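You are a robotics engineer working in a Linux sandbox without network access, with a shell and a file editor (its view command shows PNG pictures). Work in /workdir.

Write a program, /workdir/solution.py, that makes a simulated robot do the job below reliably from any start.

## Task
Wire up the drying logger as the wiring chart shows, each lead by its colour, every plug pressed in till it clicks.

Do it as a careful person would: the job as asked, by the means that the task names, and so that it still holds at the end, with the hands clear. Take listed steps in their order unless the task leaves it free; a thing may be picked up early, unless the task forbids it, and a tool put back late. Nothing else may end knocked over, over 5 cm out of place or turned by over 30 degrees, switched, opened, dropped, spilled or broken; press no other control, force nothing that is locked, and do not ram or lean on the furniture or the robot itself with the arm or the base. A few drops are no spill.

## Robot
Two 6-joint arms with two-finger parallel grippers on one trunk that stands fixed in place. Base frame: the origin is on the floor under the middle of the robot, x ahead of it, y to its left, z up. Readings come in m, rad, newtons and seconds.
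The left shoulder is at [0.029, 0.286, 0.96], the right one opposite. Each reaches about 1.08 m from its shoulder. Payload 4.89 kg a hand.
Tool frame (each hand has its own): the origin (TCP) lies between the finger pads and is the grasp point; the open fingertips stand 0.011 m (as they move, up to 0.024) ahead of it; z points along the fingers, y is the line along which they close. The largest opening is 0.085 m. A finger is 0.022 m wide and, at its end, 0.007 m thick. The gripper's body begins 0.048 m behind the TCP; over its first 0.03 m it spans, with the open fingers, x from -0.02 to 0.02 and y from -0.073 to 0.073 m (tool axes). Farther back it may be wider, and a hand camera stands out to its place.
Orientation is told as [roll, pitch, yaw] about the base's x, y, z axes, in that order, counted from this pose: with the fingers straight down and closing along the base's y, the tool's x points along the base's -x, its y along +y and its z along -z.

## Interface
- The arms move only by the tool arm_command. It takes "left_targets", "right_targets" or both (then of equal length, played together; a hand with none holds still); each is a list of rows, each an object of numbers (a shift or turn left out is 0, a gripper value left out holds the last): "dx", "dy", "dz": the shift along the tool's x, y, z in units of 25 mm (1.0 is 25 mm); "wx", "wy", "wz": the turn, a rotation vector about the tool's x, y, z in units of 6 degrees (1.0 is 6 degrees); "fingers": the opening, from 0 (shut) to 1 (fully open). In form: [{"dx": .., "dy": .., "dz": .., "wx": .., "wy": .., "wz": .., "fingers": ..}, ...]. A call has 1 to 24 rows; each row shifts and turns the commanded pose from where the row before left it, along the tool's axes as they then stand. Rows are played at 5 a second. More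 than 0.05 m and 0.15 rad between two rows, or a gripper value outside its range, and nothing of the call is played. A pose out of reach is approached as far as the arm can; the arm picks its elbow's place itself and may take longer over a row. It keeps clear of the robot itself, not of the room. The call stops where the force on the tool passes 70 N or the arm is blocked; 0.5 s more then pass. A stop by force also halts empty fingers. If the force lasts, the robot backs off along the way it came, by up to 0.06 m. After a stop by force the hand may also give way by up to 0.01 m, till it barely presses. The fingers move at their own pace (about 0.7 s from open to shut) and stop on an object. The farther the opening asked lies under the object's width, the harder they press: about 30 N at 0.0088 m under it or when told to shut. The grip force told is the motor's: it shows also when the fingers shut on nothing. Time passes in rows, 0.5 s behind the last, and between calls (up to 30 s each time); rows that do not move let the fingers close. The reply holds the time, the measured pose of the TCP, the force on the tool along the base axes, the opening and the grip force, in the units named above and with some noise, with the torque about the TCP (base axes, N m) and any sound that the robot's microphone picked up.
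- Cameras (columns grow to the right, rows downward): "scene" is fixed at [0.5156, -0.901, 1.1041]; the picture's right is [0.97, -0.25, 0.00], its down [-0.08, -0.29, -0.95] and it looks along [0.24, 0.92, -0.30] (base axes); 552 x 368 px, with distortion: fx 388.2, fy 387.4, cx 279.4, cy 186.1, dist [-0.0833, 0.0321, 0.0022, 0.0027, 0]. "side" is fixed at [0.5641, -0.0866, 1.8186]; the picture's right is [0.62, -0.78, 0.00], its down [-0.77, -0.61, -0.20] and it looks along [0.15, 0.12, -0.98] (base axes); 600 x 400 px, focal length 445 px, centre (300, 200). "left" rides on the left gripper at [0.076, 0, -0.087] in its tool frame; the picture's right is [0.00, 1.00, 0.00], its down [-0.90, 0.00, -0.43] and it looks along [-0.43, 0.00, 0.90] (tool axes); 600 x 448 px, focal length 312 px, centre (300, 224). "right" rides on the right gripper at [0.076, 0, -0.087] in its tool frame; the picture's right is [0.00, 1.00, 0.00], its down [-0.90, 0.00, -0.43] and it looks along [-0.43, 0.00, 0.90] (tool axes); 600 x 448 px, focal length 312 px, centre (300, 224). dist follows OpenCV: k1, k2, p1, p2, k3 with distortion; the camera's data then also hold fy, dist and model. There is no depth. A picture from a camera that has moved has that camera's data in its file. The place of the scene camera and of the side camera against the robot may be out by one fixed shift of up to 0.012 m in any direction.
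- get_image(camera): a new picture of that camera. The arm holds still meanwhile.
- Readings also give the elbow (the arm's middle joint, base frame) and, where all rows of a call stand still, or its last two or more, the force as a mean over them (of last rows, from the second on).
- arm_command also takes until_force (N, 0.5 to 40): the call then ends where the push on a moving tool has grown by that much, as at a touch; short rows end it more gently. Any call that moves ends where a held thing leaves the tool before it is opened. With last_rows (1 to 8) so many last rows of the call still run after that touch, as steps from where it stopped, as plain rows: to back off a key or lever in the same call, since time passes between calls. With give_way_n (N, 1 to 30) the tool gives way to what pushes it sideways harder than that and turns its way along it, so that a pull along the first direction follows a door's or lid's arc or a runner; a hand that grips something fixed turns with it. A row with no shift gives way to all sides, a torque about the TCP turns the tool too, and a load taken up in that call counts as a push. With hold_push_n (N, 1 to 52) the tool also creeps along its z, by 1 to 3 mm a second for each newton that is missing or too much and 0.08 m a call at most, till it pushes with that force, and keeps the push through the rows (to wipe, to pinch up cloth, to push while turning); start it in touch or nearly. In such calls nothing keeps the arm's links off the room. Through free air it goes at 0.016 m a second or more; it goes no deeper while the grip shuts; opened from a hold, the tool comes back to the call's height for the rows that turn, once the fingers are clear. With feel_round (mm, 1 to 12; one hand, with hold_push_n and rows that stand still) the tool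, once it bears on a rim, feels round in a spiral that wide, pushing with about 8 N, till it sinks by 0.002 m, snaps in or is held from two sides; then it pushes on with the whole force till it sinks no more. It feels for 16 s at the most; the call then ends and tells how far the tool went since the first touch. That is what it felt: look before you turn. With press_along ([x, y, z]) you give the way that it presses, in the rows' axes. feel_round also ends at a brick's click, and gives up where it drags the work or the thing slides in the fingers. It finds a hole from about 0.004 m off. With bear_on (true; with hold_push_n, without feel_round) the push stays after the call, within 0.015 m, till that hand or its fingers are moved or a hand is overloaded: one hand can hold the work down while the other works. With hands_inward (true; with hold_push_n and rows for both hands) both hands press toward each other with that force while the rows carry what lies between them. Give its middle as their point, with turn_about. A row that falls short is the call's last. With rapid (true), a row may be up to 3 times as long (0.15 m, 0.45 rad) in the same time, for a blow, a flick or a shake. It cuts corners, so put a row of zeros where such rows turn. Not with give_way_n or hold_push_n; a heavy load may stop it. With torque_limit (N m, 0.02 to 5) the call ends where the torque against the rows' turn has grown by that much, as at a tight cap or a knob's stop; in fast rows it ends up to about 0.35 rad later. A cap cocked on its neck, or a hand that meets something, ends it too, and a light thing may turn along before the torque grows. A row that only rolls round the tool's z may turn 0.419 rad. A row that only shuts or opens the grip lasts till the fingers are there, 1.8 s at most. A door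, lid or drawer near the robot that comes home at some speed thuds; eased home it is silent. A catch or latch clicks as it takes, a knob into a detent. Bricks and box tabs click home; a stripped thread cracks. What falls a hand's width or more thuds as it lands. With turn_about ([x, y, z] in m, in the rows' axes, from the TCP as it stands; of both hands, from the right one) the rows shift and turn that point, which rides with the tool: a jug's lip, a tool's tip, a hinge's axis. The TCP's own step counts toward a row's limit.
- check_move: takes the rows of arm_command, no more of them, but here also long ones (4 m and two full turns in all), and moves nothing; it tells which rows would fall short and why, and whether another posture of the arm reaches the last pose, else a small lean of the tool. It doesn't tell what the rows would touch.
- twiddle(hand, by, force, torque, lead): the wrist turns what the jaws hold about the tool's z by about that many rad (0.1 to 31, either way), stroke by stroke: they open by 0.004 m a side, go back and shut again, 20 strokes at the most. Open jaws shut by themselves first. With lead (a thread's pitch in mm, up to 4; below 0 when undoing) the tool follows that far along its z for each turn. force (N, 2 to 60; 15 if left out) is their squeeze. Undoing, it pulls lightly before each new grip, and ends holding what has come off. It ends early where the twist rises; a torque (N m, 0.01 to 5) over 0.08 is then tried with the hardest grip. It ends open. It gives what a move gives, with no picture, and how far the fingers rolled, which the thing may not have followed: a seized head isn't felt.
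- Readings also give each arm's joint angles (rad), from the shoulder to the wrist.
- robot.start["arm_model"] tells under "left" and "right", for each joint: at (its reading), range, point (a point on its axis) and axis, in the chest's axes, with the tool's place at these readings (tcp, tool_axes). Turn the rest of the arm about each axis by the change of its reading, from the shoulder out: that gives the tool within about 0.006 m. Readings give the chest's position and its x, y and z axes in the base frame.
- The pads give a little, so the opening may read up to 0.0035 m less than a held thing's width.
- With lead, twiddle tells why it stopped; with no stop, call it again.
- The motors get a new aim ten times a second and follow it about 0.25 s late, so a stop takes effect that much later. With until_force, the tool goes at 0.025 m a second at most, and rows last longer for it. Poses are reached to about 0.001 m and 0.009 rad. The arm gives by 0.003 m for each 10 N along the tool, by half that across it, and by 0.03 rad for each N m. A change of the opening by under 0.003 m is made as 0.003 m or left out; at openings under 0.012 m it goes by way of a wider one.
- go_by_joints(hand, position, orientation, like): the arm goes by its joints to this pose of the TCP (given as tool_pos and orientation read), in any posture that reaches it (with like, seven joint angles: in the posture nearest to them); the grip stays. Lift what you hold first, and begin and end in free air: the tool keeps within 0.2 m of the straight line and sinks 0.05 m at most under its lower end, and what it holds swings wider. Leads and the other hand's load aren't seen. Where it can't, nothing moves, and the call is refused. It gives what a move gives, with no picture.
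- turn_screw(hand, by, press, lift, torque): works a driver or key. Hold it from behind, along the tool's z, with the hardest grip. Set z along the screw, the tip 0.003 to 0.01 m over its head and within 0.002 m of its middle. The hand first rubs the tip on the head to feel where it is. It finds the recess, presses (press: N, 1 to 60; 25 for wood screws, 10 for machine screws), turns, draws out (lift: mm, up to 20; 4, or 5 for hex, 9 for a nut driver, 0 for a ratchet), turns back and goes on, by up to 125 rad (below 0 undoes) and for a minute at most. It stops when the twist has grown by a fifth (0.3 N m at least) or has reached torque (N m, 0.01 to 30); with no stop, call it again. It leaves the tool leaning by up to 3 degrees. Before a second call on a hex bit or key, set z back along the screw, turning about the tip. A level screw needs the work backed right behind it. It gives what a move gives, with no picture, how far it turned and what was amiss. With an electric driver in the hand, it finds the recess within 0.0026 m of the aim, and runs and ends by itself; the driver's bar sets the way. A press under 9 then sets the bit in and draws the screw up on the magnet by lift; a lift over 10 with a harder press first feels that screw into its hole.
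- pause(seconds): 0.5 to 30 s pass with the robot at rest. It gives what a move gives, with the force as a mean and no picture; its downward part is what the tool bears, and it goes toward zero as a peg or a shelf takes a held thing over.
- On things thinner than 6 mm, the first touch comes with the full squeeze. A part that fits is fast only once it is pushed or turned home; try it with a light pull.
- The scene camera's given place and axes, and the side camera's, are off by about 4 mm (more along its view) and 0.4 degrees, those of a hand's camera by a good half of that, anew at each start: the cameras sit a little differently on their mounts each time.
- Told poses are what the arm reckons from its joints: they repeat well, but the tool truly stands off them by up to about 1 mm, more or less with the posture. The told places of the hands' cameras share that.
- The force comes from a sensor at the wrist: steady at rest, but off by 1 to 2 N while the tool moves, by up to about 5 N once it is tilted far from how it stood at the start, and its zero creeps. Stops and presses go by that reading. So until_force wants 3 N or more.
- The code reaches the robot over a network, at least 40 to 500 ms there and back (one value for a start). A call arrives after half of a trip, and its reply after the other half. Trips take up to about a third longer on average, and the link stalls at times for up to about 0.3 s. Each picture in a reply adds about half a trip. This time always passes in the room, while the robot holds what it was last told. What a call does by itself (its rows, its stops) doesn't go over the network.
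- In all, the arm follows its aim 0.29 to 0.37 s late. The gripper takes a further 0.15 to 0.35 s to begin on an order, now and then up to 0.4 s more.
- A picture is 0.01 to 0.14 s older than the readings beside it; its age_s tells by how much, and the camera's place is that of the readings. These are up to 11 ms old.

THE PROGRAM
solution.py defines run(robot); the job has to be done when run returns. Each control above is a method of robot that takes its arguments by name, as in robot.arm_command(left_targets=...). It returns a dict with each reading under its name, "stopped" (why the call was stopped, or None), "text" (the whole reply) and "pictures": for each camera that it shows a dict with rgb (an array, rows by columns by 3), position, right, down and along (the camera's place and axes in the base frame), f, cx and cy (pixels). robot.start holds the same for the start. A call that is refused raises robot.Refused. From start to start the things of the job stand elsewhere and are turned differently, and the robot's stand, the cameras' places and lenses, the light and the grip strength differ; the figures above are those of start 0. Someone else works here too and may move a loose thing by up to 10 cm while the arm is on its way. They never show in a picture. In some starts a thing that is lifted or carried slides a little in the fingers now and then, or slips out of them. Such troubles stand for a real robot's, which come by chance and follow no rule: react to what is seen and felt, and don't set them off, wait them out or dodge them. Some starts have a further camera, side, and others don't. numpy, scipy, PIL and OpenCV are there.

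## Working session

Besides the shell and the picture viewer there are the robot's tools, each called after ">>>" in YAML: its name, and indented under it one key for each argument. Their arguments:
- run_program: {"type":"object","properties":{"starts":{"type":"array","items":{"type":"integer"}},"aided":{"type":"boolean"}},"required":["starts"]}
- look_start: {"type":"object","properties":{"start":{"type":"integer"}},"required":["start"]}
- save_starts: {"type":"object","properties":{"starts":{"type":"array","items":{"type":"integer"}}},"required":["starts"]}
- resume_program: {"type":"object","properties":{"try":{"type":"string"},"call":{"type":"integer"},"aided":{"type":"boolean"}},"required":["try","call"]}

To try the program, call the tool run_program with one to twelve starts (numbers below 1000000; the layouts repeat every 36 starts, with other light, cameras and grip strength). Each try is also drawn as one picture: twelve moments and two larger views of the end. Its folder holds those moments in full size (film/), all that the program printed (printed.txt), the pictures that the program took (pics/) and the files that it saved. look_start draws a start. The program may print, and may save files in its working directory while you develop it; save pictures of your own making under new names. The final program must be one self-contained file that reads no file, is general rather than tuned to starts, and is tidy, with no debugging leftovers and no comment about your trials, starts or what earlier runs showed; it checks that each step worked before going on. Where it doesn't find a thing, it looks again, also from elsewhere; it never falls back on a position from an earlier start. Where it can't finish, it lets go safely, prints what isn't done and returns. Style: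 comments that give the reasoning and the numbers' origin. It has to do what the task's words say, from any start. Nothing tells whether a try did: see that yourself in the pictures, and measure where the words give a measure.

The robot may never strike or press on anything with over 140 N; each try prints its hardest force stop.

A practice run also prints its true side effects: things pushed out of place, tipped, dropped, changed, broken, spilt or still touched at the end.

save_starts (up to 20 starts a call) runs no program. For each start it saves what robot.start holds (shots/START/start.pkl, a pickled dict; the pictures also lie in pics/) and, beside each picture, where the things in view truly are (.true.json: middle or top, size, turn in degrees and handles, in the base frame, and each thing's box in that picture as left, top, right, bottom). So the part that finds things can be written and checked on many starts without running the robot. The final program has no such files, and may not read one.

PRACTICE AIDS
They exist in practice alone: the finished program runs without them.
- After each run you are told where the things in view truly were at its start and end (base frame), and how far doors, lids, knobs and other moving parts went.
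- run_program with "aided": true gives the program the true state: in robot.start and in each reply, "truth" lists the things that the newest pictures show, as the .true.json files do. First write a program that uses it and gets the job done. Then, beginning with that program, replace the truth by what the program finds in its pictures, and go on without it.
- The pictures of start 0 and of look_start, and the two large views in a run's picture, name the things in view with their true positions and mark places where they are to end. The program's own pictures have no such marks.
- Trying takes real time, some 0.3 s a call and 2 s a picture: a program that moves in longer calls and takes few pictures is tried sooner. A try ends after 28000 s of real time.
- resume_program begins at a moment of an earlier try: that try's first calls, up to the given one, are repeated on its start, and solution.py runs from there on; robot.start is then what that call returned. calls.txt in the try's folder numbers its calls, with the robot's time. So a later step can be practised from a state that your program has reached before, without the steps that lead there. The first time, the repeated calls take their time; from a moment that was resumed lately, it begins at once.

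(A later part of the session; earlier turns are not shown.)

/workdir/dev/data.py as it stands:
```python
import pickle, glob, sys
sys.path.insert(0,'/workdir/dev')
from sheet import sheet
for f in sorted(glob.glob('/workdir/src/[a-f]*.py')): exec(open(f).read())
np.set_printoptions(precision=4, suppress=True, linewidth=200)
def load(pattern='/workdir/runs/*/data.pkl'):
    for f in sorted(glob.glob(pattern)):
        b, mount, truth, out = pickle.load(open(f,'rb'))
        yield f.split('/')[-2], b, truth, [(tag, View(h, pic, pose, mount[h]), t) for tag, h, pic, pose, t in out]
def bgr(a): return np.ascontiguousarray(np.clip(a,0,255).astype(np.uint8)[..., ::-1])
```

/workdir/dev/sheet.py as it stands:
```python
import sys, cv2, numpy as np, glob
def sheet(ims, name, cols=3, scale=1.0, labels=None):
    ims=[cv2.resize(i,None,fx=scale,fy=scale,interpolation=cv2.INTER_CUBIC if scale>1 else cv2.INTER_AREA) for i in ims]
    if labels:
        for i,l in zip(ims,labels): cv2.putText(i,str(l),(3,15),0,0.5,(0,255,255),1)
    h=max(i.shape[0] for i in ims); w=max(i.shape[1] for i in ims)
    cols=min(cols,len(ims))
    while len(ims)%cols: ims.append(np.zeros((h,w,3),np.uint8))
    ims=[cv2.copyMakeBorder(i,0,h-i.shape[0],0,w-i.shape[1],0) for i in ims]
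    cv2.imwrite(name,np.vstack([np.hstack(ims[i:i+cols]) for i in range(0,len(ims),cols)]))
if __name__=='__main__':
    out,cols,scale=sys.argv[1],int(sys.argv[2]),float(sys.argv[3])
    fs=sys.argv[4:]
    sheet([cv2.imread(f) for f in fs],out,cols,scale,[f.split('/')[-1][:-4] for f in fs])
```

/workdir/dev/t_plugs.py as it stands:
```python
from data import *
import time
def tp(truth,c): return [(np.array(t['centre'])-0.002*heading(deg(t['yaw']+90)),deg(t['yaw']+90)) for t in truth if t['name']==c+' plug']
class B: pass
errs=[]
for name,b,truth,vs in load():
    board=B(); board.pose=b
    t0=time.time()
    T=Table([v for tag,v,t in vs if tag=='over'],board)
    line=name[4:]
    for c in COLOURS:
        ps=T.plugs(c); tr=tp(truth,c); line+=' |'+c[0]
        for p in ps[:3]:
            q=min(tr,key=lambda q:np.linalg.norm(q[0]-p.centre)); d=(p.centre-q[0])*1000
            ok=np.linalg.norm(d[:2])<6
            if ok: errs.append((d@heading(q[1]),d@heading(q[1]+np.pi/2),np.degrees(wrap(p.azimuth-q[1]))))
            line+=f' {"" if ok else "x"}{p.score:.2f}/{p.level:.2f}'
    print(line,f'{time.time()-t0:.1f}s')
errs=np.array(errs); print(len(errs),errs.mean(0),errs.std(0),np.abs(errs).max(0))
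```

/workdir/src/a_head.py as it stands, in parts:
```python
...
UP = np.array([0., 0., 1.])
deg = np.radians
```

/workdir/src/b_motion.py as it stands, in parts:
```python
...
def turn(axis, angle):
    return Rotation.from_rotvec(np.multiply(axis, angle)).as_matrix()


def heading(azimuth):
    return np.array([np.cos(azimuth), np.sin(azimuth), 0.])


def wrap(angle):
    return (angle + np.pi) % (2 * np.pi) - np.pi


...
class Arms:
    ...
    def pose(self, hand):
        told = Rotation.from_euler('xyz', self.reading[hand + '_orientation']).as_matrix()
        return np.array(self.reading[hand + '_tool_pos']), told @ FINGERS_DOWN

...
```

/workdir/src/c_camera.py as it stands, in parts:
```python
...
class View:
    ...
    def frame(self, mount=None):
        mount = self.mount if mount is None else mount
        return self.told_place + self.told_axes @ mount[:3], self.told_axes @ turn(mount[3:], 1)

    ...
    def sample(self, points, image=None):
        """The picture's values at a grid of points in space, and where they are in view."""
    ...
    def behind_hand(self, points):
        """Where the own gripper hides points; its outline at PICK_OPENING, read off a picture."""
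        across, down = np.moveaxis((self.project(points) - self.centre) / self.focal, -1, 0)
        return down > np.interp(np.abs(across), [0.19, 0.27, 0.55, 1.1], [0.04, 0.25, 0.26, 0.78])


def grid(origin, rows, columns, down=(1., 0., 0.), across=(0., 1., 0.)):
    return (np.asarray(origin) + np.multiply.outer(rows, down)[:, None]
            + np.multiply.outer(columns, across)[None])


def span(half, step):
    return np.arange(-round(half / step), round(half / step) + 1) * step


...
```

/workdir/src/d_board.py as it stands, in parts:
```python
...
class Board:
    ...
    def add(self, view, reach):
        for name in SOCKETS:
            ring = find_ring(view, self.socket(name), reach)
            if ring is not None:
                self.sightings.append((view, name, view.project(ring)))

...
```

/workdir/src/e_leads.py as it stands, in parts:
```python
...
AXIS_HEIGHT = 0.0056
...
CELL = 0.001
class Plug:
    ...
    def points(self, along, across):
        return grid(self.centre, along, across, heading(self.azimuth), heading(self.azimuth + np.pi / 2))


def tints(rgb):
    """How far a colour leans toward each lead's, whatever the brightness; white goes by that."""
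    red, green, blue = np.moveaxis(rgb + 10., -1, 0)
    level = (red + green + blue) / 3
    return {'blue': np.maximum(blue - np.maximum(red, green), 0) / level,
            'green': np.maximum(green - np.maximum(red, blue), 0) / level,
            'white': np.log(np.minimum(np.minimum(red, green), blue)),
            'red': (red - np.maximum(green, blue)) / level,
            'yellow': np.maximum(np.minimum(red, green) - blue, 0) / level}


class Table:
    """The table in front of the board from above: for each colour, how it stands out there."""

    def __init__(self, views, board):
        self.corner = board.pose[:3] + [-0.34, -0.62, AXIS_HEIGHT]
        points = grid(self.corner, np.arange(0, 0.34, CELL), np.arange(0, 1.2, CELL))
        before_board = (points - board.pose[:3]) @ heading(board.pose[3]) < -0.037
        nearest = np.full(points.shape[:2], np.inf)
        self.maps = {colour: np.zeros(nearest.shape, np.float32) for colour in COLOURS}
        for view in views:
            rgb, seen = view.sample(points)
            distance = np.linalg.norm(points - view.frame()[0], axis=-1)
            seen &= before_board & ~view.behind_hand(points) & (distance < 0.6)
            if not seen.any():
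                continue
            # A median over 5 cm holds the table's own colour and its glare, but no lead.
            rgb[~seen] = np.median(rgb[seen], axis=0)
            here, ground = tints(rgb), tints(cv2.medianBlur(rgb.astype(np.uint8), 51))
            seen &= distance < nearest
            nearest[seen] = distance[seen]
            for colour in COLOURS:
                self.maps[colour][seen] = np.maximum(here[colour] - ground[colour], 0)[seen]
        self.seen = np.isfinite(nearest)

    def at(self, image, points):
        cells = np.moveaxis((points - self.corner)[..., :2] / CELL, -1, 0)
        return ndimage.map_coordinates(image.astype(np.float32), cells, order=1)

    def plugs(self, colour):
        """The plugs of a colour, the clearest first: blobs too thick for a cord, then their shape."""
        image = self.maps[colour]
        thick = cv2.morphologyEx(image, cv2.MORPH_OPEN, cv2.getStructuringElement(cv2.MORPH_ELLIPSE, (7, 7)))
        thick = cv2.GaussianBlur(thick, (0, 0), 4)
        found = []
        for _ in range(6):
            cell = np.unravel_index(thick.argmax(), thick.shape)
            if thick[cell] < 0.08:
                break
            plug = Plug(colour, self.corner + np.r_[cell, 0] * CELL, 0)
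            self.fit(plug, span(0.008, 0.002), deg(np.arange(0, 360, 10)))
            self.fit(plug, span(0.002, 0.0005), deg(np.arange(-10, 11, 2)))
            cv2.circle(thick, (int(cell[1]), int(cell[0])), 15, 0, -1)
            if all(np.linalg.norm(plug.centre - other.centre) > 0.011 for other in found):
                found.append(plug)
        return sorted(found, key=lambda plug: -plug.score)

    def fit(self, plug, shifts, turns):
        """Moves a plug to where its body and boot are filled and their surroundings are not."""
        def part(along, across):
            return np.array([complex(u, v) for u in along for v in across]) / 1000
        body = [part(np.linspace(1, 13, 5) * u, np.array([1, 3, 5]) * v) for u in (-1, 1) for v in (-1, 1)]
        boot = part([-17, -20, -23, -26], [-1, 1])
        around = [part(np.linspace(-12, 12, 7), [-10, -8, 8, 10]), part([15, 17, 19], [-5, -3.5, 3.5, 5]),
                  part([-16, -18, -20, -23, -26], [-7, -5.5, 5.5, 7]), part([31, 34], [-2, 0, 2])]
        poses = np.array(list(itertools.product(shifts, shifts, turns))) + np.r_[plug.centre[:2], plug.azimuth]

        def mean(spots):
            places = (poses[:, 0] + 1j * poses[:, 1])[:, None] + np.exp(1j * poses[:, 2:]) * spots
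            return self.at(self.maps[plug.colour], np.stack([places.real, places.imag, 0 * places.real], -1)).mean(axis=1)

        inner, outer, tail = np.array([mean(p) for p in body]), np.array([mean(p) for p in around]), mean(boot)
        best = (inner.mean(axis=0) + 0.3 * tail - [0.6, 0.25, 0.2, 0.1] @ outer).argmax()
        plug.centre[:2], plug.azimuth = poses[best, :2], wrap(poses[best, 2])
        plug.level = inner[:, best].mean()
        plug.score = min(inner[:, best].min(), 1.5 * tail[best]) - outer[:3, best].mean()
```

```bash
cd /workdir && cat > dev/v3.py <<'E'
from data import *
def tp(truth,c): return [(np.array(t['centre'])-0.002*heading(deg(t['yaw']+90)),deg(t['yaw']+90)) for t in truth if t['name']==c+' plug']
class B: pass
acc={c:[] for c in COLOURS}; ims=[]; tiles=[]
for name,b,truth,vs in load():
    board=B(); board.pose=b
    T=Table([v for tag,v,t in vs if tag=='over'],board)
    for c in COLOURS:
        for q in tp(truth,c):
            a=T.at(T.maps[c],Plug(c,*q).points(span(0.04,0.0005),span(0.015,0.0005)))
            acc[c].append(a/np.percentile(a,95))
    if name[-2:] in('39','55','71'):
        m=T.maps
        im=np.dstack([m['red']*1.6+m['yellow']*2+m['white'],m['green']*2+m['yellow']*2+m['white'],m['blue']*1.6+m['white']])*255
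        ims.append(bgr(im[::-1,::-1]))
for c in COLOURS:
    a=np.mean(acc[c],0); print(c,np.round(a[::4,[30,38]].T,1).tolist())
    print('   lat',np.round(a[80,::4],1))
    tiles.append(cv2.cvtColor(np.clip(a[::-1]*230,0,255).astype(np.uint8),cv2.COLOR_GRAY2BGR))
sheet(ims,'v/a.png',1,1.3)
E
python dev/v3.py
```

```text
blue [[0.699999988079071, 0.699999988079071, 0.699999988079071, 0.699999988079071, 0.699999988079071, 0.699999988079071, 0.800000011920929, 0.800000011920929, 0.8999999761581421, 0.8999999761581421, 0.8999999761581421, 1.0, 1.0, 1.0, 1.0, 1.0, 1.0, 0.8999999761581421, 0.8999999761581421, 0.8999999761581421, 0.8999999761581421, 0.8999999761581421, 0.8999999761581421, 0.8999999761581421, 0.8999999761581421, 0.8999999761581421, 0.8999999761581421, 0.800000011920929, 0.5, 0.10000000149011612, 0.0, 0.0, 0.0, 0.0, 0.0, 0.0, 0.0, 0.0, 0.0, 0.0, 0.0], [0.10000000149011612, 0.10000000149011612, 0.10000000149011612, 0.20000000298023224, 0.10000000149011612, 0.10000000149011612, 0.10000000149011612, 0.10000000149011612, 0.20000000298023224, 0.30000001192092896, 0.4000000059604645, 0.5, 0.699999988079071, 1.0, 1.100000023841858, 1.0, 1.0, 1.0, 1.0, 1.0, 1.0, 1.0, 1.0, 1.0, 1.0, 1.0, 0.8999999761581421, 0.800000011920929, 0.5, 0.10000000149011612, 0.0, 0.0, 0.0, 0.0, 0.0, 0.0, 0.0, 0.0, 0.0, 0.0, 0.0]]
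   lat [0.  0.  0.  0.  0.3 0.8 0.9 0.9 1.  1.  1.  0.5 0.  0.  0.  0. ]
green [[0.699999988079071, 0.6000000238418579, 0.6000000238418579, 0.6000000238418579, 0.6000000238418579, 0.6000000238418579, 0.699999988079071, 0.800000011920929, 0.8999999761581421, 1.0, 1.0, 1.0, 1.0, 1.0, 1.100000023841858, 0.8999999761581421, 0.8999999761581421, 0.8999999761581421, 0.800000011920929, 0.800000011920929, 0.800000011920929, 0.800000011920929, 0.800000011920929, 0.800000011920929, 0.699999988079071, 0.699999988079071, 0.800000011920929, 0.699999988079071, 0.5, 0.20000000298023224, 0.0, 0.0, 0.0, 0.0, 0.0, 0.0, 0.0, 0.0, 0.0, 0.0, 0.0], [0.10000000149011612, 0.10000000149011612, 0.10000000149011612, 0.10000000149011612, 0.10000000149011612, 0.10000000149011612, 0.0, 0.10000000149011612, 0.10000000149011612, 0.10000000149011612, 0.10000000149011612, 0.20000000298023224, 0.30000001192092896, 0.800000011920929, 1.100000023841858, 1.100000023841858, 1.100000023841858, 1.100000023841858, 1.100000023841858, 1.0, 1.0, 1.0, 1.0, 1.0, 0.8999999761581421, 0.8999999761581421, 0.8999999761581421, 0.699999988079071, 0.4000000059604645, 0.10000000149011612, 0.0, 0.0, 0.0, 0.0, 0.0, 0.0, 0.0, 0.0, 0.0, 0.0, 0.0]]
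   lat [0.  0.  0.  0.  0.4 0.8 0.8 0.7 0.8 1.  0.8 0.1 0.  0.  0.  0. ]
white [[0.800000011920929, 0.800000011920929, 0.800000011920929, 0.699999988079071, 0.699999988079071, 0.699999988079071, 0.699999988079071, 0.800000011920929, 0.8999999761581421, 0.8999999761581421, 0.8999999761581421, 0.8999999761581421, 0.8999999761581421, 0.8999999761581421, 0.8999999761581421, 0.8999999761581421, 0.8999999761581421, 0.8999999761581421, 0.8999999761581421, 0.8999999761581421, 0.8999999761581421, 1.0, 1.0, 1.0, 1.0, 1.0, 1.0, 1.0, 0.8999999761581421, 0.800000011920929, 0.699999988079071, 0.6000000238418579, 0.5, 0.5, 0.30000001192092896, 0.10000000149011612, 0.0, 0.0, 0.0, 0.0, 0.0], [0.10000000149011612, 0.20000000298023224, 0.20000000298023224, 0.20000000298023224, 0.20000000298023224, 0.20000000298023224, 0.20000000298023224, 0.20000000298023224, 0.20000000298023224, 0.30000001192092896, 0.30000001192092896, 0.4000000059604645, 0.4000000059604645, 0.6000000238418579, 0.699999988079071, 0.800000011920929, 0.800000011920929, 0.800000011920929, 0.8999999761581421, 0.8999999761581421, 0.8999999761581421, 0.8999999761581421, 0.8999999761581421, 0.8999999761581421, 0.8999999761581421, 0.8999999761581421, 0.8999999761581421, 0.8999999761581421, 0.699999988079071, 0.5, 0.20000000298023224, 0.0, 0.0, 0.0, 0.0, 0.0, 0.0, 0.0, 0.0, 0.0, 0.0]]
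   lat [0.  0.  0.  0.1 0.5 0.8 1.  1.  0.9 0.9 0.8 0.4 0.1 0.  0.  0. ]
red [[0.699999988079071, 0.699999988079071, 0.699999988079071, 0.699999988079071, 0.699999988079071, 0.699999988079071, 0.800000011920929, 0.800000011920929, 0.8999999761581421, 0.8999999761581421, 0.8999999761581421, 0.8999999761581421, 1.0, 1.0, 1.0, 0.800000011920929, 0.800000011920929, 0.800000011920929, 0.800000011920929, 0.800000011920929, 0.800000011920929, 0.699999988079071, 0.800000011920929, 0.699999988079071, 0.699999988079071, 0.699999988079071, 0.699999988079071, 0.699999988079071, 0.30000001192092896, 0.0, 0.0, 0.0, 0.0, 0.0, 0.0, 0.0, 0.0, 0.0, 0.0, 0.0, 0.0], [0.20000000298023224, 0.20000000298023224, 0.30000001192092896, 0.30000001192092896, 0.30000001192092896, 0.30000001192092896, 0.20000000298023224, 0.30000001192092896, 0.30000001192092896, 0.5, 0.6000000238418579, 0.699999988079071, 0.800000011920929, 1.100000023841858, 1.2000000476837158, 0.8999999761581421, 0.8999999761581421, 0.8999999761581421, 0.8999999761581421, 0.8999999761581421, 0.8999999761581421, 0.800000011920929, 0.800000011920929, 0.800000011920929, 0.800000011920929, 0.800000011920929, 0.800000011920929, 0.699999988079071, 0.5, 0.20000000298023224, 0.10000000149011612, 0.0, 0.0, 0.0, 0.0, 0.0, 0.0, 0.0, 0.0, 0.0, 0.0]]
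   lat [0.  0.  0.  0.  0.4 0.9 0.9 0.8 0.7 0.8 0.9 0.6 0.1 0.  0.  0. ]
yellow [[0.800000011920929, 0.800000011920929, 0.800000011920929, 0.800000011920929, 0.800000011920929, 0.800000011920929, 0.800000011920929, 0.800000011920929, 0.8999999761581421, 1.0, 1.0, 1.0, 1.0, 1.0, 1.0, 0.8999999761581421, 0.8999999761581421, 0.800000011920929, 0.800000011920929, 0.800000011920929, 0.800000011920929, 0.800000011920929, 0.800000011920929, 0.800000011920929, 0.800000011920929, 0.800000011920929, 0.800000011920929, 0.6000000238418579, 0.4000000059604645, 0.10000000149011612, 0.0, 0.0, 0.0, 0.0, 0.0, 0.0, 0.0, 0.0, 0.0, 0.0, 0.0], [0.4000000059604645, 0.4000000059604645, 0.4000000059604645, 0.4000000059604645, 0.4000000059604645, 0.4000000059604645, 0.4000000059604645, 0.4000000059604645, 0.5, 0.699999988079071, 0.800000011920929, 0.800000011920929, 1.0, 1.0, 1.0, 1.0, 1.0, 1.0, 1.0, 1.0, 1.0, 1.0, 1.0, 1.0, 1.0, 1.0, 0.8999999761581421, 0.800000011920929, 0.6000000238418579, 0.30000001192092896, 0.10000000149011612, 0.0, 0.0, 0.0, 0.0, 0.0, 0.0, 0.0, 0.0, 0.0, 0.0]]
   lat [0.1 0.  0.  0.4 0.7 0.8 0.8 0.8 0.9 1.  1.  0.7 0.2 0.  0.1 0. ]
```

View /workdir/v/a.png

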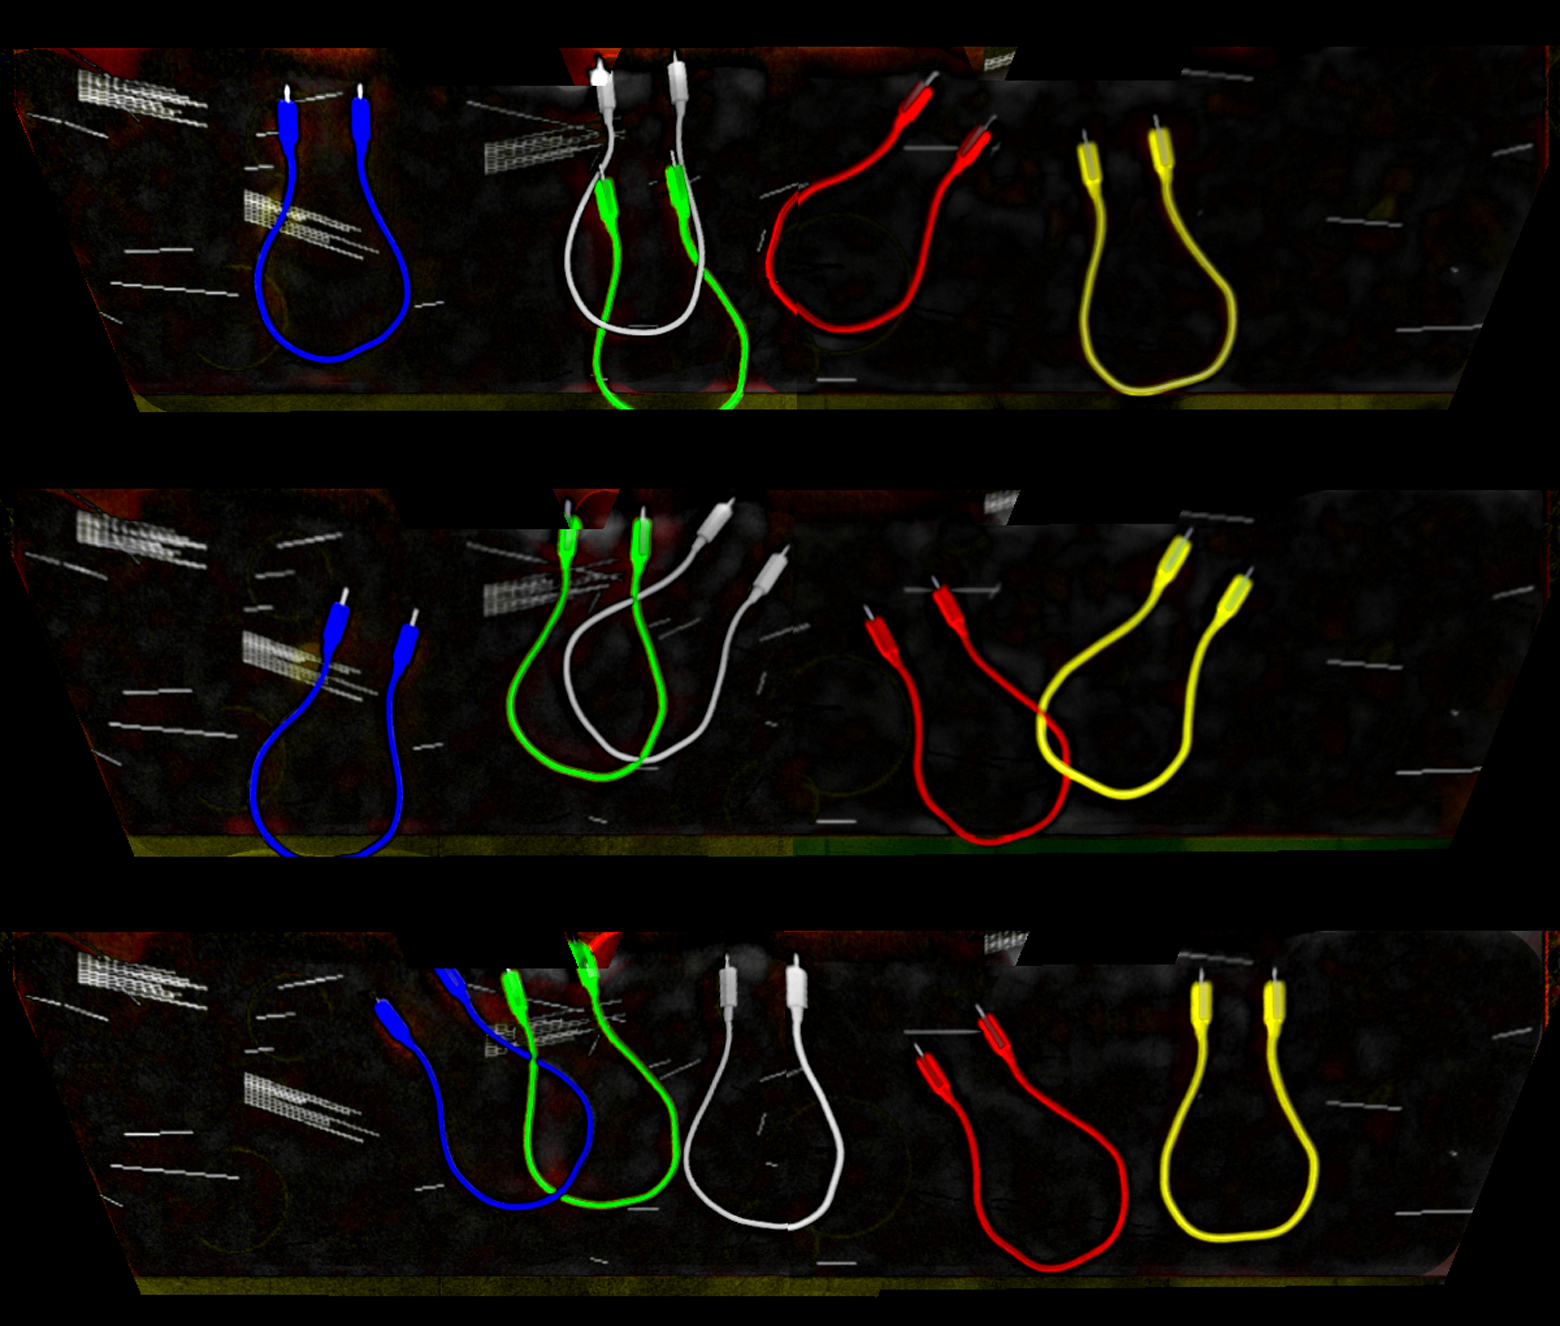

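```bash
cd /workdir && python - <<'E'
s=open('src/e_leads.py').read()
a=s.index('def tints'); b=s.index('class Table')
s=s[:a]+'''def tints(rgb):
    """How far a colour leans toward each lead's, in grey levels."""
    red, green, blue = np.moveaxis(np.float32(rgb), -1, 0)
    return {'blue': np.maximum(blue - np.maximum(red, green), 0),
            'green': np.maximum(green - np.maximum(red, blue), 0),
            'white': np.minimum(np.minimum(red, green), blue),
            'red': red - 1.3 * np.maximum(green, blue),
            'yellow': np.maximum(np.minimum(red, green) - 1.3 * blue, 0)}


'''+s[b:]
s=s.replace('''            here, ground = tints(rgb), tints(cv2.medianBlur(rgb.astype(np.uint8), 51))
''','''            bare = cv2.medianBlur(rgb.astype(np.uint8), 51)
            here, ground, level = tints(rgb), tints(bare), bare.mean(axis=2) + 10
''').replace("np.maximum(here[colour] - ground[colour], 0)[seen]","(np.maximum(here[colour] - ground[colour], 0) / level)[seen]")
s=s.replace("[-0.34, -0.62, AXIS_HEIGHT]","[-0.284, -0.62, AXIS_HEIGHT]").replace("np.arange(0, 0.34, CELL)","np.arange(0, 0.27, CELL)")
open('src/e_leads.py','w').write(s)
s=open('src/c_camera.py').read()
s=s.replace("[0.04, 0.25, 0.26, 0.78]","[0.06, 0.25, 0.26, 0.78]")
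open('src/c_camera.py','w').write(s)
s=open('dev/v3.py').read()
s=s.replace("print(c,np.round(a[::4,[30,38]].T,1).tolist())","print(c[0],' '.join(str(int(v*10+.5)) for v in a[::4,30]),'|',' '.join(str(int(v*10+.5)) for v in (a[36:124:2,38]+a[36:124:2,22])/2))").replace("print('   lat',np.round(a[80,::4],1))","print('   lat',' '.join(str(int(v*10+.5)) for v in a[80,::2]))")
open('dev/v3.py','w').write(s)
E
python dev/v3.py; python dev/t_plugs.py
```

```text
b 7 6 6 6 6 7 7 8 9 9 10 10 10 10 10 10 10 10 10 10 10 10 10 10 10 10 10 9 6 2 0 0 0 0 0 0 0 0 0 0 0 | 2 2 2 3 3 4 5 6 7 8 8 9 9 9 9 9 9 9 9 9 9 9 9 9 9 9 9 9 9 9 9 9 9 9 9 9 8 7 4 2 1 0 0 0
   lat 0 0 0 0 0 0 0 0 2 5 8 9 10 10 10 10 10 10 10 10 8 6 3 1 0 0 0 0 0 0 0
g 7 7 6 6 6 7 7 8 9 10 10 10 11 11 10 10 10 10 10 10 10 10 10 10 9 9 9 8 6 2 0 0 0 0 0 0 0 0 0 0 0 | 1 2 2 2 3 3 4 5 6 7 8 9 9 9 9 9 9 9 9 9 9 9 9 9 9 9 9 9 9 9 9 8 8 8 8 8 7 6 4 2 1 0 0 0
   lat 0 0 0 0 0 0 0 1 4 7 9 10 10 10 10 10 10 10 9 8 6 3 1 0 0 0 0 0 0 0 0
w 8 7 7 6 6 6 7 7 8 9 9 9 9 9 8 8 9 9 9 9 9 10 10 10 10 10 10 10 9 8 6 5 5 4 3 0 0 0 0 0 0 | 2 3 3 3 4 4 4 5 6 6 7 7 7 8 8 8 8 8 9 9 9 9 9 9 9 9 9 9 9 9 9 9 9 9 9 9 9 8 7 6 4 3 1 1
   lat 0 0 0 0 0 0 1 3 5 7 8 9 9 10 10 9 9 9 9 8 7 6 4 2 0 0 0 0 0 0 0
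r 7 7 6 6 7 7 7 8 9 10 10 10 10 10 10 10 10 10 10 10 10 9 9 9 9 9 9 8 4 1 0 0 0 0 0 0 0 0 0 0 0 | 3 3 3 4 4 4 5 6 7 8 9 9 9 9 9 9 9 9 9 9 9 9 9 9 9 9 9 9 9 9 9 9 9 9 9 8 8 6 5 3 1 1 0 0
   lat 0 0 0 0 0 0 0 1 2 5 7 9 10 10 10 10 9 9 10 10 9 7 5 2 1 0 0 0 0 0 0
y 7 7 6 6 7 7 7 8 9 10 10 11 11 11 11 9 8 8 8 8 8 8 8 8 8 7 7 6 3 1 0 0 0 0 0 0 0 0 0 0 0 | 3 4 4 5 5 6 6 7 8 9 9 9 9 9 9 9 9 9 9 9 9 9 9 9 9 9 9 9 9 9 9 9 9 8 8 8 7 5 4 2 1 1 0 0
   lat 0 0 0 0 0 0 1 3 5 7 8 8 7 7 7 8 9 10 10 10 9 6 4 2 1 0 0 0 0 0 0
start38 |b 0.65/0.73 0.55/0.60 x0.35/0.67 |g 0.36/0.41 0.33/0.41 x0.23/0.38 |w 0.75/0.81 0.72/0.87 x0.38/0.51 |r 0.53/0.59 0.52/0.60 x0.14/0.48 |y 0.34/0.46 0.29/0.46 x0.18/0.38 0.9s
start39 |b 0.82/1.00 0.80/0.89 x0.42/0.78 |g 0.38/0.44 0.35/0.41 x0.22/0.39 |w 0.73/0.93 0.63/0.87 x0.37/0.47 |r 0.25/0.45 x0.21/0.39 0.18/0.41 |y x0.14/0.22 x0.06/0.23 0.05/0.23 0.8s
start46 |b 0.74/0.82 0.65/0.76 x0.43/0.69 |g 0.47/0.53 0.46/0.52 x0.31/0.46 |w 1.00/1.19 0.89/1.10 x0.06/0.59 |r 0.51/0.56 0.49/0.57 x0.21/0.49 |y 0.41/0.59 0.36/0.58 x0.32/0.55 0.9s
start54 |b 0.74/0.82 0.73/0.80 x0.46/0.72 |g 0.62/0.67 0.59/0.67 x0.39/0.58 |w 1.44/1.57 1.09/1.41 x0.73/1.29 |r 0.71/0.86 0.66/0.78 x0.33/0.67 |y 0.82/1.04 0.78/0.99 x0.31/0.87 0.9s
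start55 |b 0.65/0.73 0.62/0.68 x0.32/0.60 |g 0.35/0.39 0.33/0.37 x0.16/0.32 |w x0.71/0.83 0.70/0.79 x0.20/0.49 |r 0.46/0.51 0.43/0.49 x0.11/0.21 |y 0.14/0.26 x0.13/0.18 x0.10/0.20 0.9s
start60 |b 0.74/0.80 0.67/0.75 x0.37/0.71 |g 0.39/0.44 0.34/0.42 x0.16/0.38 |w 1.16/1.38 1.16/1.32 |r 0.59/0.66 0.49/0.60 |y 0.52/0.65 0.47/0.63 x0.23/0.57 0.9s
start62 |b 0.68/0.77 0.67/0.74 x0.47/0.68 |g 0.67/0.72 0.64/0.67 x0.20/0.58 |w 1.28/1.48 1.21/1.39 x0.49/0.71 |r 0.65/0.80 0.54/0.72 x0.29/0.70 |y 0.74/0.95 0.73/0.97 x0.21/0.85 0.9s
start66 |b 0.78/0.81 0.77/0.80 x0.28/0.67 |g 0.64/0.67 0.58/0.68 x0.36/0.59 |w 1.51/1.68 1.22/1.46 x0.29/1.21 |r 0.70/0.85 0.66/0.81 x0.33/0.71 |y 0.86/1.01 0.80/0.97 x0.21/0.78 0.9s
start70 |b 0.82/0.86 0.70/0.78 x0.34/0.72 |g 0.58/0.64 0.57/0.61 x0.22/0.52 |w 1.53/1.71 1.26/1.52 x0.41/1.28 |r 0.75/0.87 0.71/0.80 x0.35/0.77 |y 0.76/0.93 0.55/0.85 x0.22/0.71 0.9s
start71 |b 0.63/0.70 0.57/0.62 x0.43/0.62 |g 0.40/0.45 0.25/0.38 x0.23/0.37 |w 0.93/1.11 0.59/0.74 x0.39/0.59 |r 0.44/0.53 0.40/0.48 x0.09/0.25 |y x0.19/0.37 0.17/0.38 0.15/0.40 0.9s
97 [ 2.0776 -0.0623 -0.0515] [1.7745 0.9977 1.263 ] [5.3886 2.3716 5.    ]
```

```bash
cd /workdir && python - <<'E'
s=open('src/e_leads.py').read()
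s=s.replace("1.3 * blue","blue")
a=s.index('    def plugs(self')
s=s[:a]+'''    def plugs(self, colour):
        """The plugs of a colour, the clearest first: blobs too thick for a cord, then their shape."""
        image = self.maps[colour]
        thick = cv2.morphologyEx(image, cv2.MORPH_OPEN, cv2.getStructuringElement(cv2.MORPH_ELLIPSE, (7, 7)))
        thick = cv2.GaussianBlur(thick, (0, 0), 4)
        found = []
        for _ in range(8):
            cell = np.unravel_index(thick.argmax(), thick.shape)
            if thick[cell] < 0.08:
                break
            cv2.circle(thick, (int(cell[1]), int(cell[0])), 13, 0, -1)
            plug = Plug(colour, self.corner + np.r_[cell, 0] * CELL, 0)
            self.fit(plug, span(0.01, 0.002), deg(np.arange(0, 360, 10)))
            self.fit(plug, span(0.003, 0.0005), deg(np.arange(-8, 9, 2)))
            found.append(plug)
        kept = []
        for plug in sorted(found, key=lambda plug: -plug.score):
            if plug.score > MINS * plug.level and not any(other.covers(plug.centre) for other in kept):
                kept.append(plug)
        return kept

    def fit(self, plug, shifts, turns):
        """Moves a plug to where its body and boot are filled and their surroundings are not."""
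        poses = np.array(list(itertools.product(shifts, shifts, turns))) + np.r_[plug.centre[:2], plug.azimuth]

        def mean(along, across):
            spots = np.add.outer(along, 1j * np.array(across)).ravel() / 1000
            places = (poses[:, 0] + 1j * poses[:, 1])[:, None] + np.exp(1j * poses[:, 2:]) * spots
            return self.at(self.maps[plug.colour], np.stack([places.real, places.imag, 0 * places.real], -1)).mean(axis=1)

        body = np.array([mean(np.linspace(2, 14, 5) * u, [3 * v, 5 * v]) for u in (-1, 1) for v in (-1, 1)])
        boot = mean([-18, -21, -24, -27], [-1, 1])
        flanks = np.array([mean(np.linspace(-12, 12, 5), [8 * v, 10 * v]) for v in (-1, 1)])
        ends = (mean([16, 18, 20], [-4.5, 4.5]) + mean([-17, -19, -22, -26], [-6, 6])) / 2
        best = (body.mean(axis=0) + 0.3 * boot - 0.5 * flanks.mean(axis=0) - 0.5 * ends).argmax()
        plug.centre[:2], plug.azimuth = poses[best, :2], wrap(poses[best, 2])
        plug.level = body[:, best].mean()
        plug.score = min(body[:, best].min(), 1.5 * boot[best]) - (flanks[:, best].min() + ends[best]) / 2
MINS=0.2
'''
s=s.replace('''heading(self.azimuth + np.pi / 2))

''','''heading(self.azimuth + np.pi / 2))

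    def covers(self, place):
        along, across, _ = (place - self.centre) @ turn(UP, self.azimuth)
        return abs(along) < 0.035 and abs(across) < 0.009

''',1)
open('src/e_leads.py','w').write(s)
s=open('dev/t_plugs.py').read()
s=s.replace("{p.score:.2f}/{p.level:.2f}","{p.score/p.level:.2f}/{p.level:.2f}")
open('dev/t_plugs.py','w').write(s)
E
python dev/t_plugs.py
```

```text
start38 |b 0.92/0.69 0.95/0.57 |g 0.87/0.39 0.79/0.40 |w 0.92/0.75 0.88/0.77 x0.78/0.43 |r 0.93/0.56 0.86/0.57 x0.60/0.18 |y 0.86/0.62 0.84/0.61 1.1s
start39 |b 0.88/0.96 0.92/0.83 |g 0.85/0.43 0.86/0.38 |w 0.77/0.85 0.72/0.81 x0.78/0.40 |r 0.42/0.41 0.38/0.41 |y 0.79/0.44 0.65/0.45 1.1s
start46 |b 0.89/0.78 0.89/0.72 |g 0.89/0.50 0.85/0.51 |w 0.91/1.15 0.76/1.03 |r 0.92/0.56 0.87/0.55 x0.61/0.14 |y 0.71/0.68 0.66/0.66 1.1s
start54 |b 0.91/0.78 0.92/0.75 |g 0.95/0.61 0.82/0.61 |w 0.93/1.52 0.81/1.38 |r 0.84/0.81 0.82/0.73 |y 0.85/1.11 0.87/1.05 1.1s
start55 |b 0.89/0.69 0.90/0.64 |g 0.92/0.37 0.86/0.37 |w 0.88/0.75 0.88/0.72 x0.84/0.41 |r 0.91/0.50 0.92/0.49 |y 0.77/0.52 0.70/0.50 1.2s
start60 |b 0.91/0.74 0.92/0.69 |g 0.79/0.41 0.80/0.36 |w 0.89/1.32 0.90/1.26 x0.62/0.59 |r 0.93/0.65 0.74/0.56 x0.66/0.20 |y 0.88/0.80 0.81/0.76 1.1s
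start62 |b 0.93/0.70 0.85/0.72 |g 0.90/0.67 0.93/0.62 |w 0.87/1.44 0.91/1.36 |r 0.82/0.76 0.76/0.65 |y 0.86/1.04 0.84/1.03 1.1s
start66 |b 0.97/0.76 0.96/0.76 |g 0.97/0.62 0.84/0.62 |w 0.92/1.65 0.72/1.34 x0.65/0.47 |r 0.82/0.79 0.82/0.77 |y 0.90/1.04 0.88/1.02 1.2s
start70 |b 0.95/0.81 0.91/0.72 |g 0.94/0.59 0.92/0.57 |w 0.89/1.64 0.88/1.49 |r 0.90/0.82 0.92/0.79 x0.63/0.16 |y 0.86/0.99 0.75/0.90 1.1s
start71 |b 0.88/0.66 0.94/0.60 |g 0.88/0.43 0.58/0.38 |w 0.86/1.06 0.78/0.68 x0.76/0.59 |r 0.88/0.50 0.82/0.53 |y 0.74/0.55 0.69/0.52 1.1s
100 [ 1.6849 -0.1496 -0.13  ] [1.3666 1.0107 1.2137] [5.8052 2.2621 5.    ]
```

```bash
cd /workdir && cat > src/e_leads.py <<'E'


# ---------------------------------------------------------------- the leads on the table

COLOURS = ('blue', 'green', 'white', 'red', 'yellow')
# A plug, measured in pictures: a six-sided body 28 mm long and 13 mm wide that lies with its axis
# 5.6 mm over the table, a 14 mm pin ahead of it and a boot behind. The cord is 5 mm thick.
AXIS_HEIGHT = 0.0056
TIP = 0.028  # from the body's middle
CELL = 0.001


class Plug:
    """A plug that lies on the table: its body's middle and the way its pin points."""

    def __init__(self, colour, centre, azimuth):
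        self.colour, self.centre, self.azimuth = colour, np.array(centre), azimuth

    def turned(self, angle):
        return Plug(self.colour, self.centre, self.azimuth + angle)

    def points(self, along, across):
        return grid(self.centre, along, across, heading(self.azimuth), heading(self.azimuth + np.pi / 2))

    def offset(self, place):
        """How far a place lies ahead of the plug and to its left."""
        return ((place - self.centre) @ turn(UP, self.azimuth))[:2]


def tints(rgb):
    """How far a colour leans toward each lead's, in grey levels."""
    red, green, blue = np.moveaxis(np.float32(rgb), -1, 0)
    yellow = np.maximum(np.minimum(red, green) - blue, 0)
    return {'blue': np.maximum(blue - np.maximum(red, green), 0),
            'green': np.maximum(green - np.maximum(red, blue), 0),
            'white': np.minimum(np.minimum(red, green), blue) - 0.5 * yellow,
            'red': red - 1.3 * np.maximum(green, blue),  # the factor cancels most of the table's red
            'yellow': yellow}


def disc(width):
    return cv2.getStructuringElement(cv2.MORPH_ELLIPSE, (width, width))


class Table:
    """The table from its front edge up to the board, seen from above, and the leads on it."""

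    def __init__(self, views, board, colours):
        self.corner = board.pose[:3] + [-0.284, -0.62, AXIS_HEIGHT]
        points = grid(self.corner, np.arange(0, 0.27, CELL), np.arange(0, 1.2, CELL))
        before_board = (points - board.pose[:3]) @ heading(board.pose[3]) < -0.037
        nearest = np.full(points.shape[:2], np.inf)
        self.maps = {colour: np.zeros(nearest.shape, np.float32) for colour in COLOURS}
        for view in views:
            rgb, seen = view.sample(points)
            distance = np.linalg.norm(points - view.frame()[0], axis=-1)
            seen &= before_board & ~view.behind_hand(points) & (distance < 0.6)
            if not seen.any():
                continue
            # A median over 5 cm holds the bare table's colour and its glare, but no lead.
            rgb[~seen] = np.median(rgb[seen], axis=0)
            bare = cv2.medianBlur(rgb.astype(np.uint8), 51)
            here, ground, level = tints(rgb), tints(bare), bare.mean(axis=2) + 10
            seen &= distance < nearest
            nearest[seen] = distance[seen]
            for colour in COLOURS:
                self.maps[colour][seen] = (np.maximum(here[colour] - ground[colour], 0) / level)[seen]
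        self.plugs = {colour: self.find_plugs(colour) for colour in colours}
        # Each cell goes to the lead that shows most in it, measured against that lead's plugs.
        shares = np.array([self.maps[colour] / min([p.level for p in self.plugs.get(colour, [])], default=0.9)
                           for colour in COLOURS])
        self.masks = {}
        for colour, share in zip(COLOURS, shares):
            mask = np.uint8((share > 0.4) & (share == shares.max(axis=0)))
            self.masks[colour] = cv2.morphologyEx(mask, cv2.MORPH_OPEN, disc(3)) > 0  # drops scratches

    def at(self, image, points, order=1):
        cells = np.moveaxis((points[..., :2] - self.corner[:2]) / CELL, -1, 0)
        return ndimage.map_coordinates(np.float32(image), cells, order=order)

    def find_plugs(self, colour):
        """Up to two plugs of a colour: blobs too thick for a cord, then judged by their shape."""
        thick = cv2.GaussianBlur(cv2.morphologyEx(self.maps[colour], cv2.MORPH_OPEN, disc(7)), (0, 0), 4)
        found = []
        for _ in range(8):
            cell = np.unravel_index(thick.argmax(), thick.shape)
            if thick[cell] < 0.1:
                break
            cv2.circle(thick, (int(cell[1]), int(cell[0])), 13, 0, -1)
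            plug = Plug(colour, self.corner + np.r_[cell, 0] * CELL, 0)
            self.fit(plug, span(0.01, 0.002), deg(np.arange(0, 360, 10)))
            self.fit(plug, span(0.003, 0.0005), deg(np.arange(-8, 9, 2)))
            found.append(plug)
        kept = []
        for plug in sorted(found, key=lambda plug: -plug.score):
            same = any((np.abs(other.offset(plug.centre)) < [0.035, 0.009]).all() for other in kept)
            faint = plug.level < max([0.2] + [0.4 * other.level for other in kept])
            if plug.score > 0.35 * plug.level and not same and not faint:
                kept.append(plug)
        return kept[:2]

    def fit(self, plug, shifts, turns):
        """Moves a plug to where its body and boot are filled and their surroundings are not."""
        poses = np.array(list(itertools.product(shifts, shifts, turns))) + np.r_[plug.centre[:2], plug.azimuth]

        def mean(along, across):  # in mm from the body's middle
            spots = np.add.outer(along, 1j * np.array(across)).ravel() / 1000
            places = (poses[:, 0] + 1j * poses[:, 1])[:, None] + np.exp(1j * poses[:, 2:]) * spots
            return self.at(self.maps[plug.colour], np.dstack([places.real, places.imag])).mean(axis=1)

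        body = np.array([mean(np.linspace(2, 14, 5) * u, [3 * v, 5 * v]) for u in (-1, 1) for v in (-1, 1)])
        boot = mean([-18, -21, -24, -27], [-1, 1])
        flanks = np.array([mean(np.linspace(-12, 12, 5), [8 * v, 10 * v]) for v in (-1, 1)])
        ends = (mean([16, 18, 20], [-4.5, 4.5]) + mean([-17, -19, -22, -26], [-6, 6])) / 2
        best = (body.mean(axis=0) + 0.3 * boot - 0.5 * flanks.mean(axis=0) - 0.5 * ends).argmax()
        plug.centre[:2], plug.azimuth = poses[best, :2], wrap(poses[best, 2])
        plug.level = body[:, best].mean()
        plug.score = min(body[:, best].min(), 1.5 * boot[best]) - (flanks[:, best].min() + ends[best]) / 2

    def lies_on_top(self, colour):
        """Whether a lead shows unbroken from plug to plug, with no other loose lead across it."""
        others = [c for c in COLOURS if c != colour]
        way = np.any([self.masks[c] for c in COLOURS if c == colour or c not in self.plugs and c != 'white'], axis=0)
        way = cv2.dilate(np.uint8(way), disc(7)) > 0
        for other in others:
            if other in self.plugs:
                way &= ~(cv2.dilate(np.uint8(self.masks[other]), disc(3)) > 0) | self.masks[colour]
        way[0] = True  # a loop may hang over the front edge
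        parts = ndimage.label(way)[0]
        first, second = self.at(parts, np.array([plug.centre for plug in self.plugs[colour]]), 0)
        return first == second

    def crowding(self, plug, along, reach=0.02):
        """Square millimetres of cords and other plugs beside a stretch of a plug."""
        across = span(reach, CELL)
        points = plug.points(np.arange(*along, CELL), across)
        # Seen at a slant, the plug's own body may look up to 22 mm wide.
        return sum(self.at(mask, points)[:, np.abs(across) > (0.011 if colour == plug.colour else 0.005)].sum()
                   for colour, mask in self.masks.items())
E
cat > dev/t_top.py <<'E'
from data import *
class B: pass
def tp(truth,c): return [(np.array(t['centre'])-0.002*heading(deg(t['yaw']+90)),deg(t['yaw']+90)) for t in truth if t['name']==c+' plug']
PAL={'blue':(60,90,255),'green':(0,200,0),'white':(255,255,255),'red':(255,0,0),'yellow':(255,255,0)}
def paint(T):
    im=np.zeros(T.maps['red'].shape+(3,))
    for c in COLOURS: im[T.masks[c]]=PAL[c]
    return bgr(im[::-1,::-1][:,100:1100])
if __name__=='__main__':
  ims=[];labs=[]
  for name,b,truth,vs in load():
    board=B(); board.pose=b
    T=Table([v for tag,v,t in vs if tag=='over'],board,COLOURS)
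    line=name[4:]
    for c in COLOURS:
        ps=sorted(T.plugs[c],key=lambda p:-p.centre[1])
        line+=f' | {c[0]} {"top" if len(ps)==2 and T.lies_on_top(c) else "UNDER"} '+','.join(str(int(T.crowding(p,(-0.013,0)))) for p in ps)
    print(line); ims.append(paint(T)); labs.append(name)
  sheet(ims,'v/a.png',2,0.9,labs)
E
python dev/t_top.py
```

```text
start38 | b top 0,0 | g top 67,0 | w UNDER 0,0 | r top 0,0 | y top 0,0
start39 | b top 0,0 | g UNDER 13,39 | w UNDER 0,0 | r top 0,0 | y top 0,0
start46 | b top 0,0 | g top 0,59 | w top 0,0 | r top 0,0 | y top 0,0
start54 | b top 0,0 | g UNDER 4,0 | w UNDER 0,0 | r UNDER 0,0 | y top 0,0
start55 | b top 0,0 | g top 0,0 | w UNDER 0,0 | r UNDER 0,0 | y UNDER 0,0
start60 | b top 0,0 | g UNDER 0,0 | w top 0,0 | r top 0,0 | y top 85,0
start62 | b top 0,0 | g top 0,0 | w top 0,0 | r top 0,0 | y top 42,70
start66 | b top 0,42 | g top 5,0 | w top 0,0 | r top 0,0 | y top 74,0
start70 | b top 0,0 | g top 0,0 | w UNDER 0,0 | r top 0,0 | y top 0,0
start71 | b UNDER 0,0 | g UNDER 0,3 | w top 0,0 | r top 0,0 | y top 0,0
```

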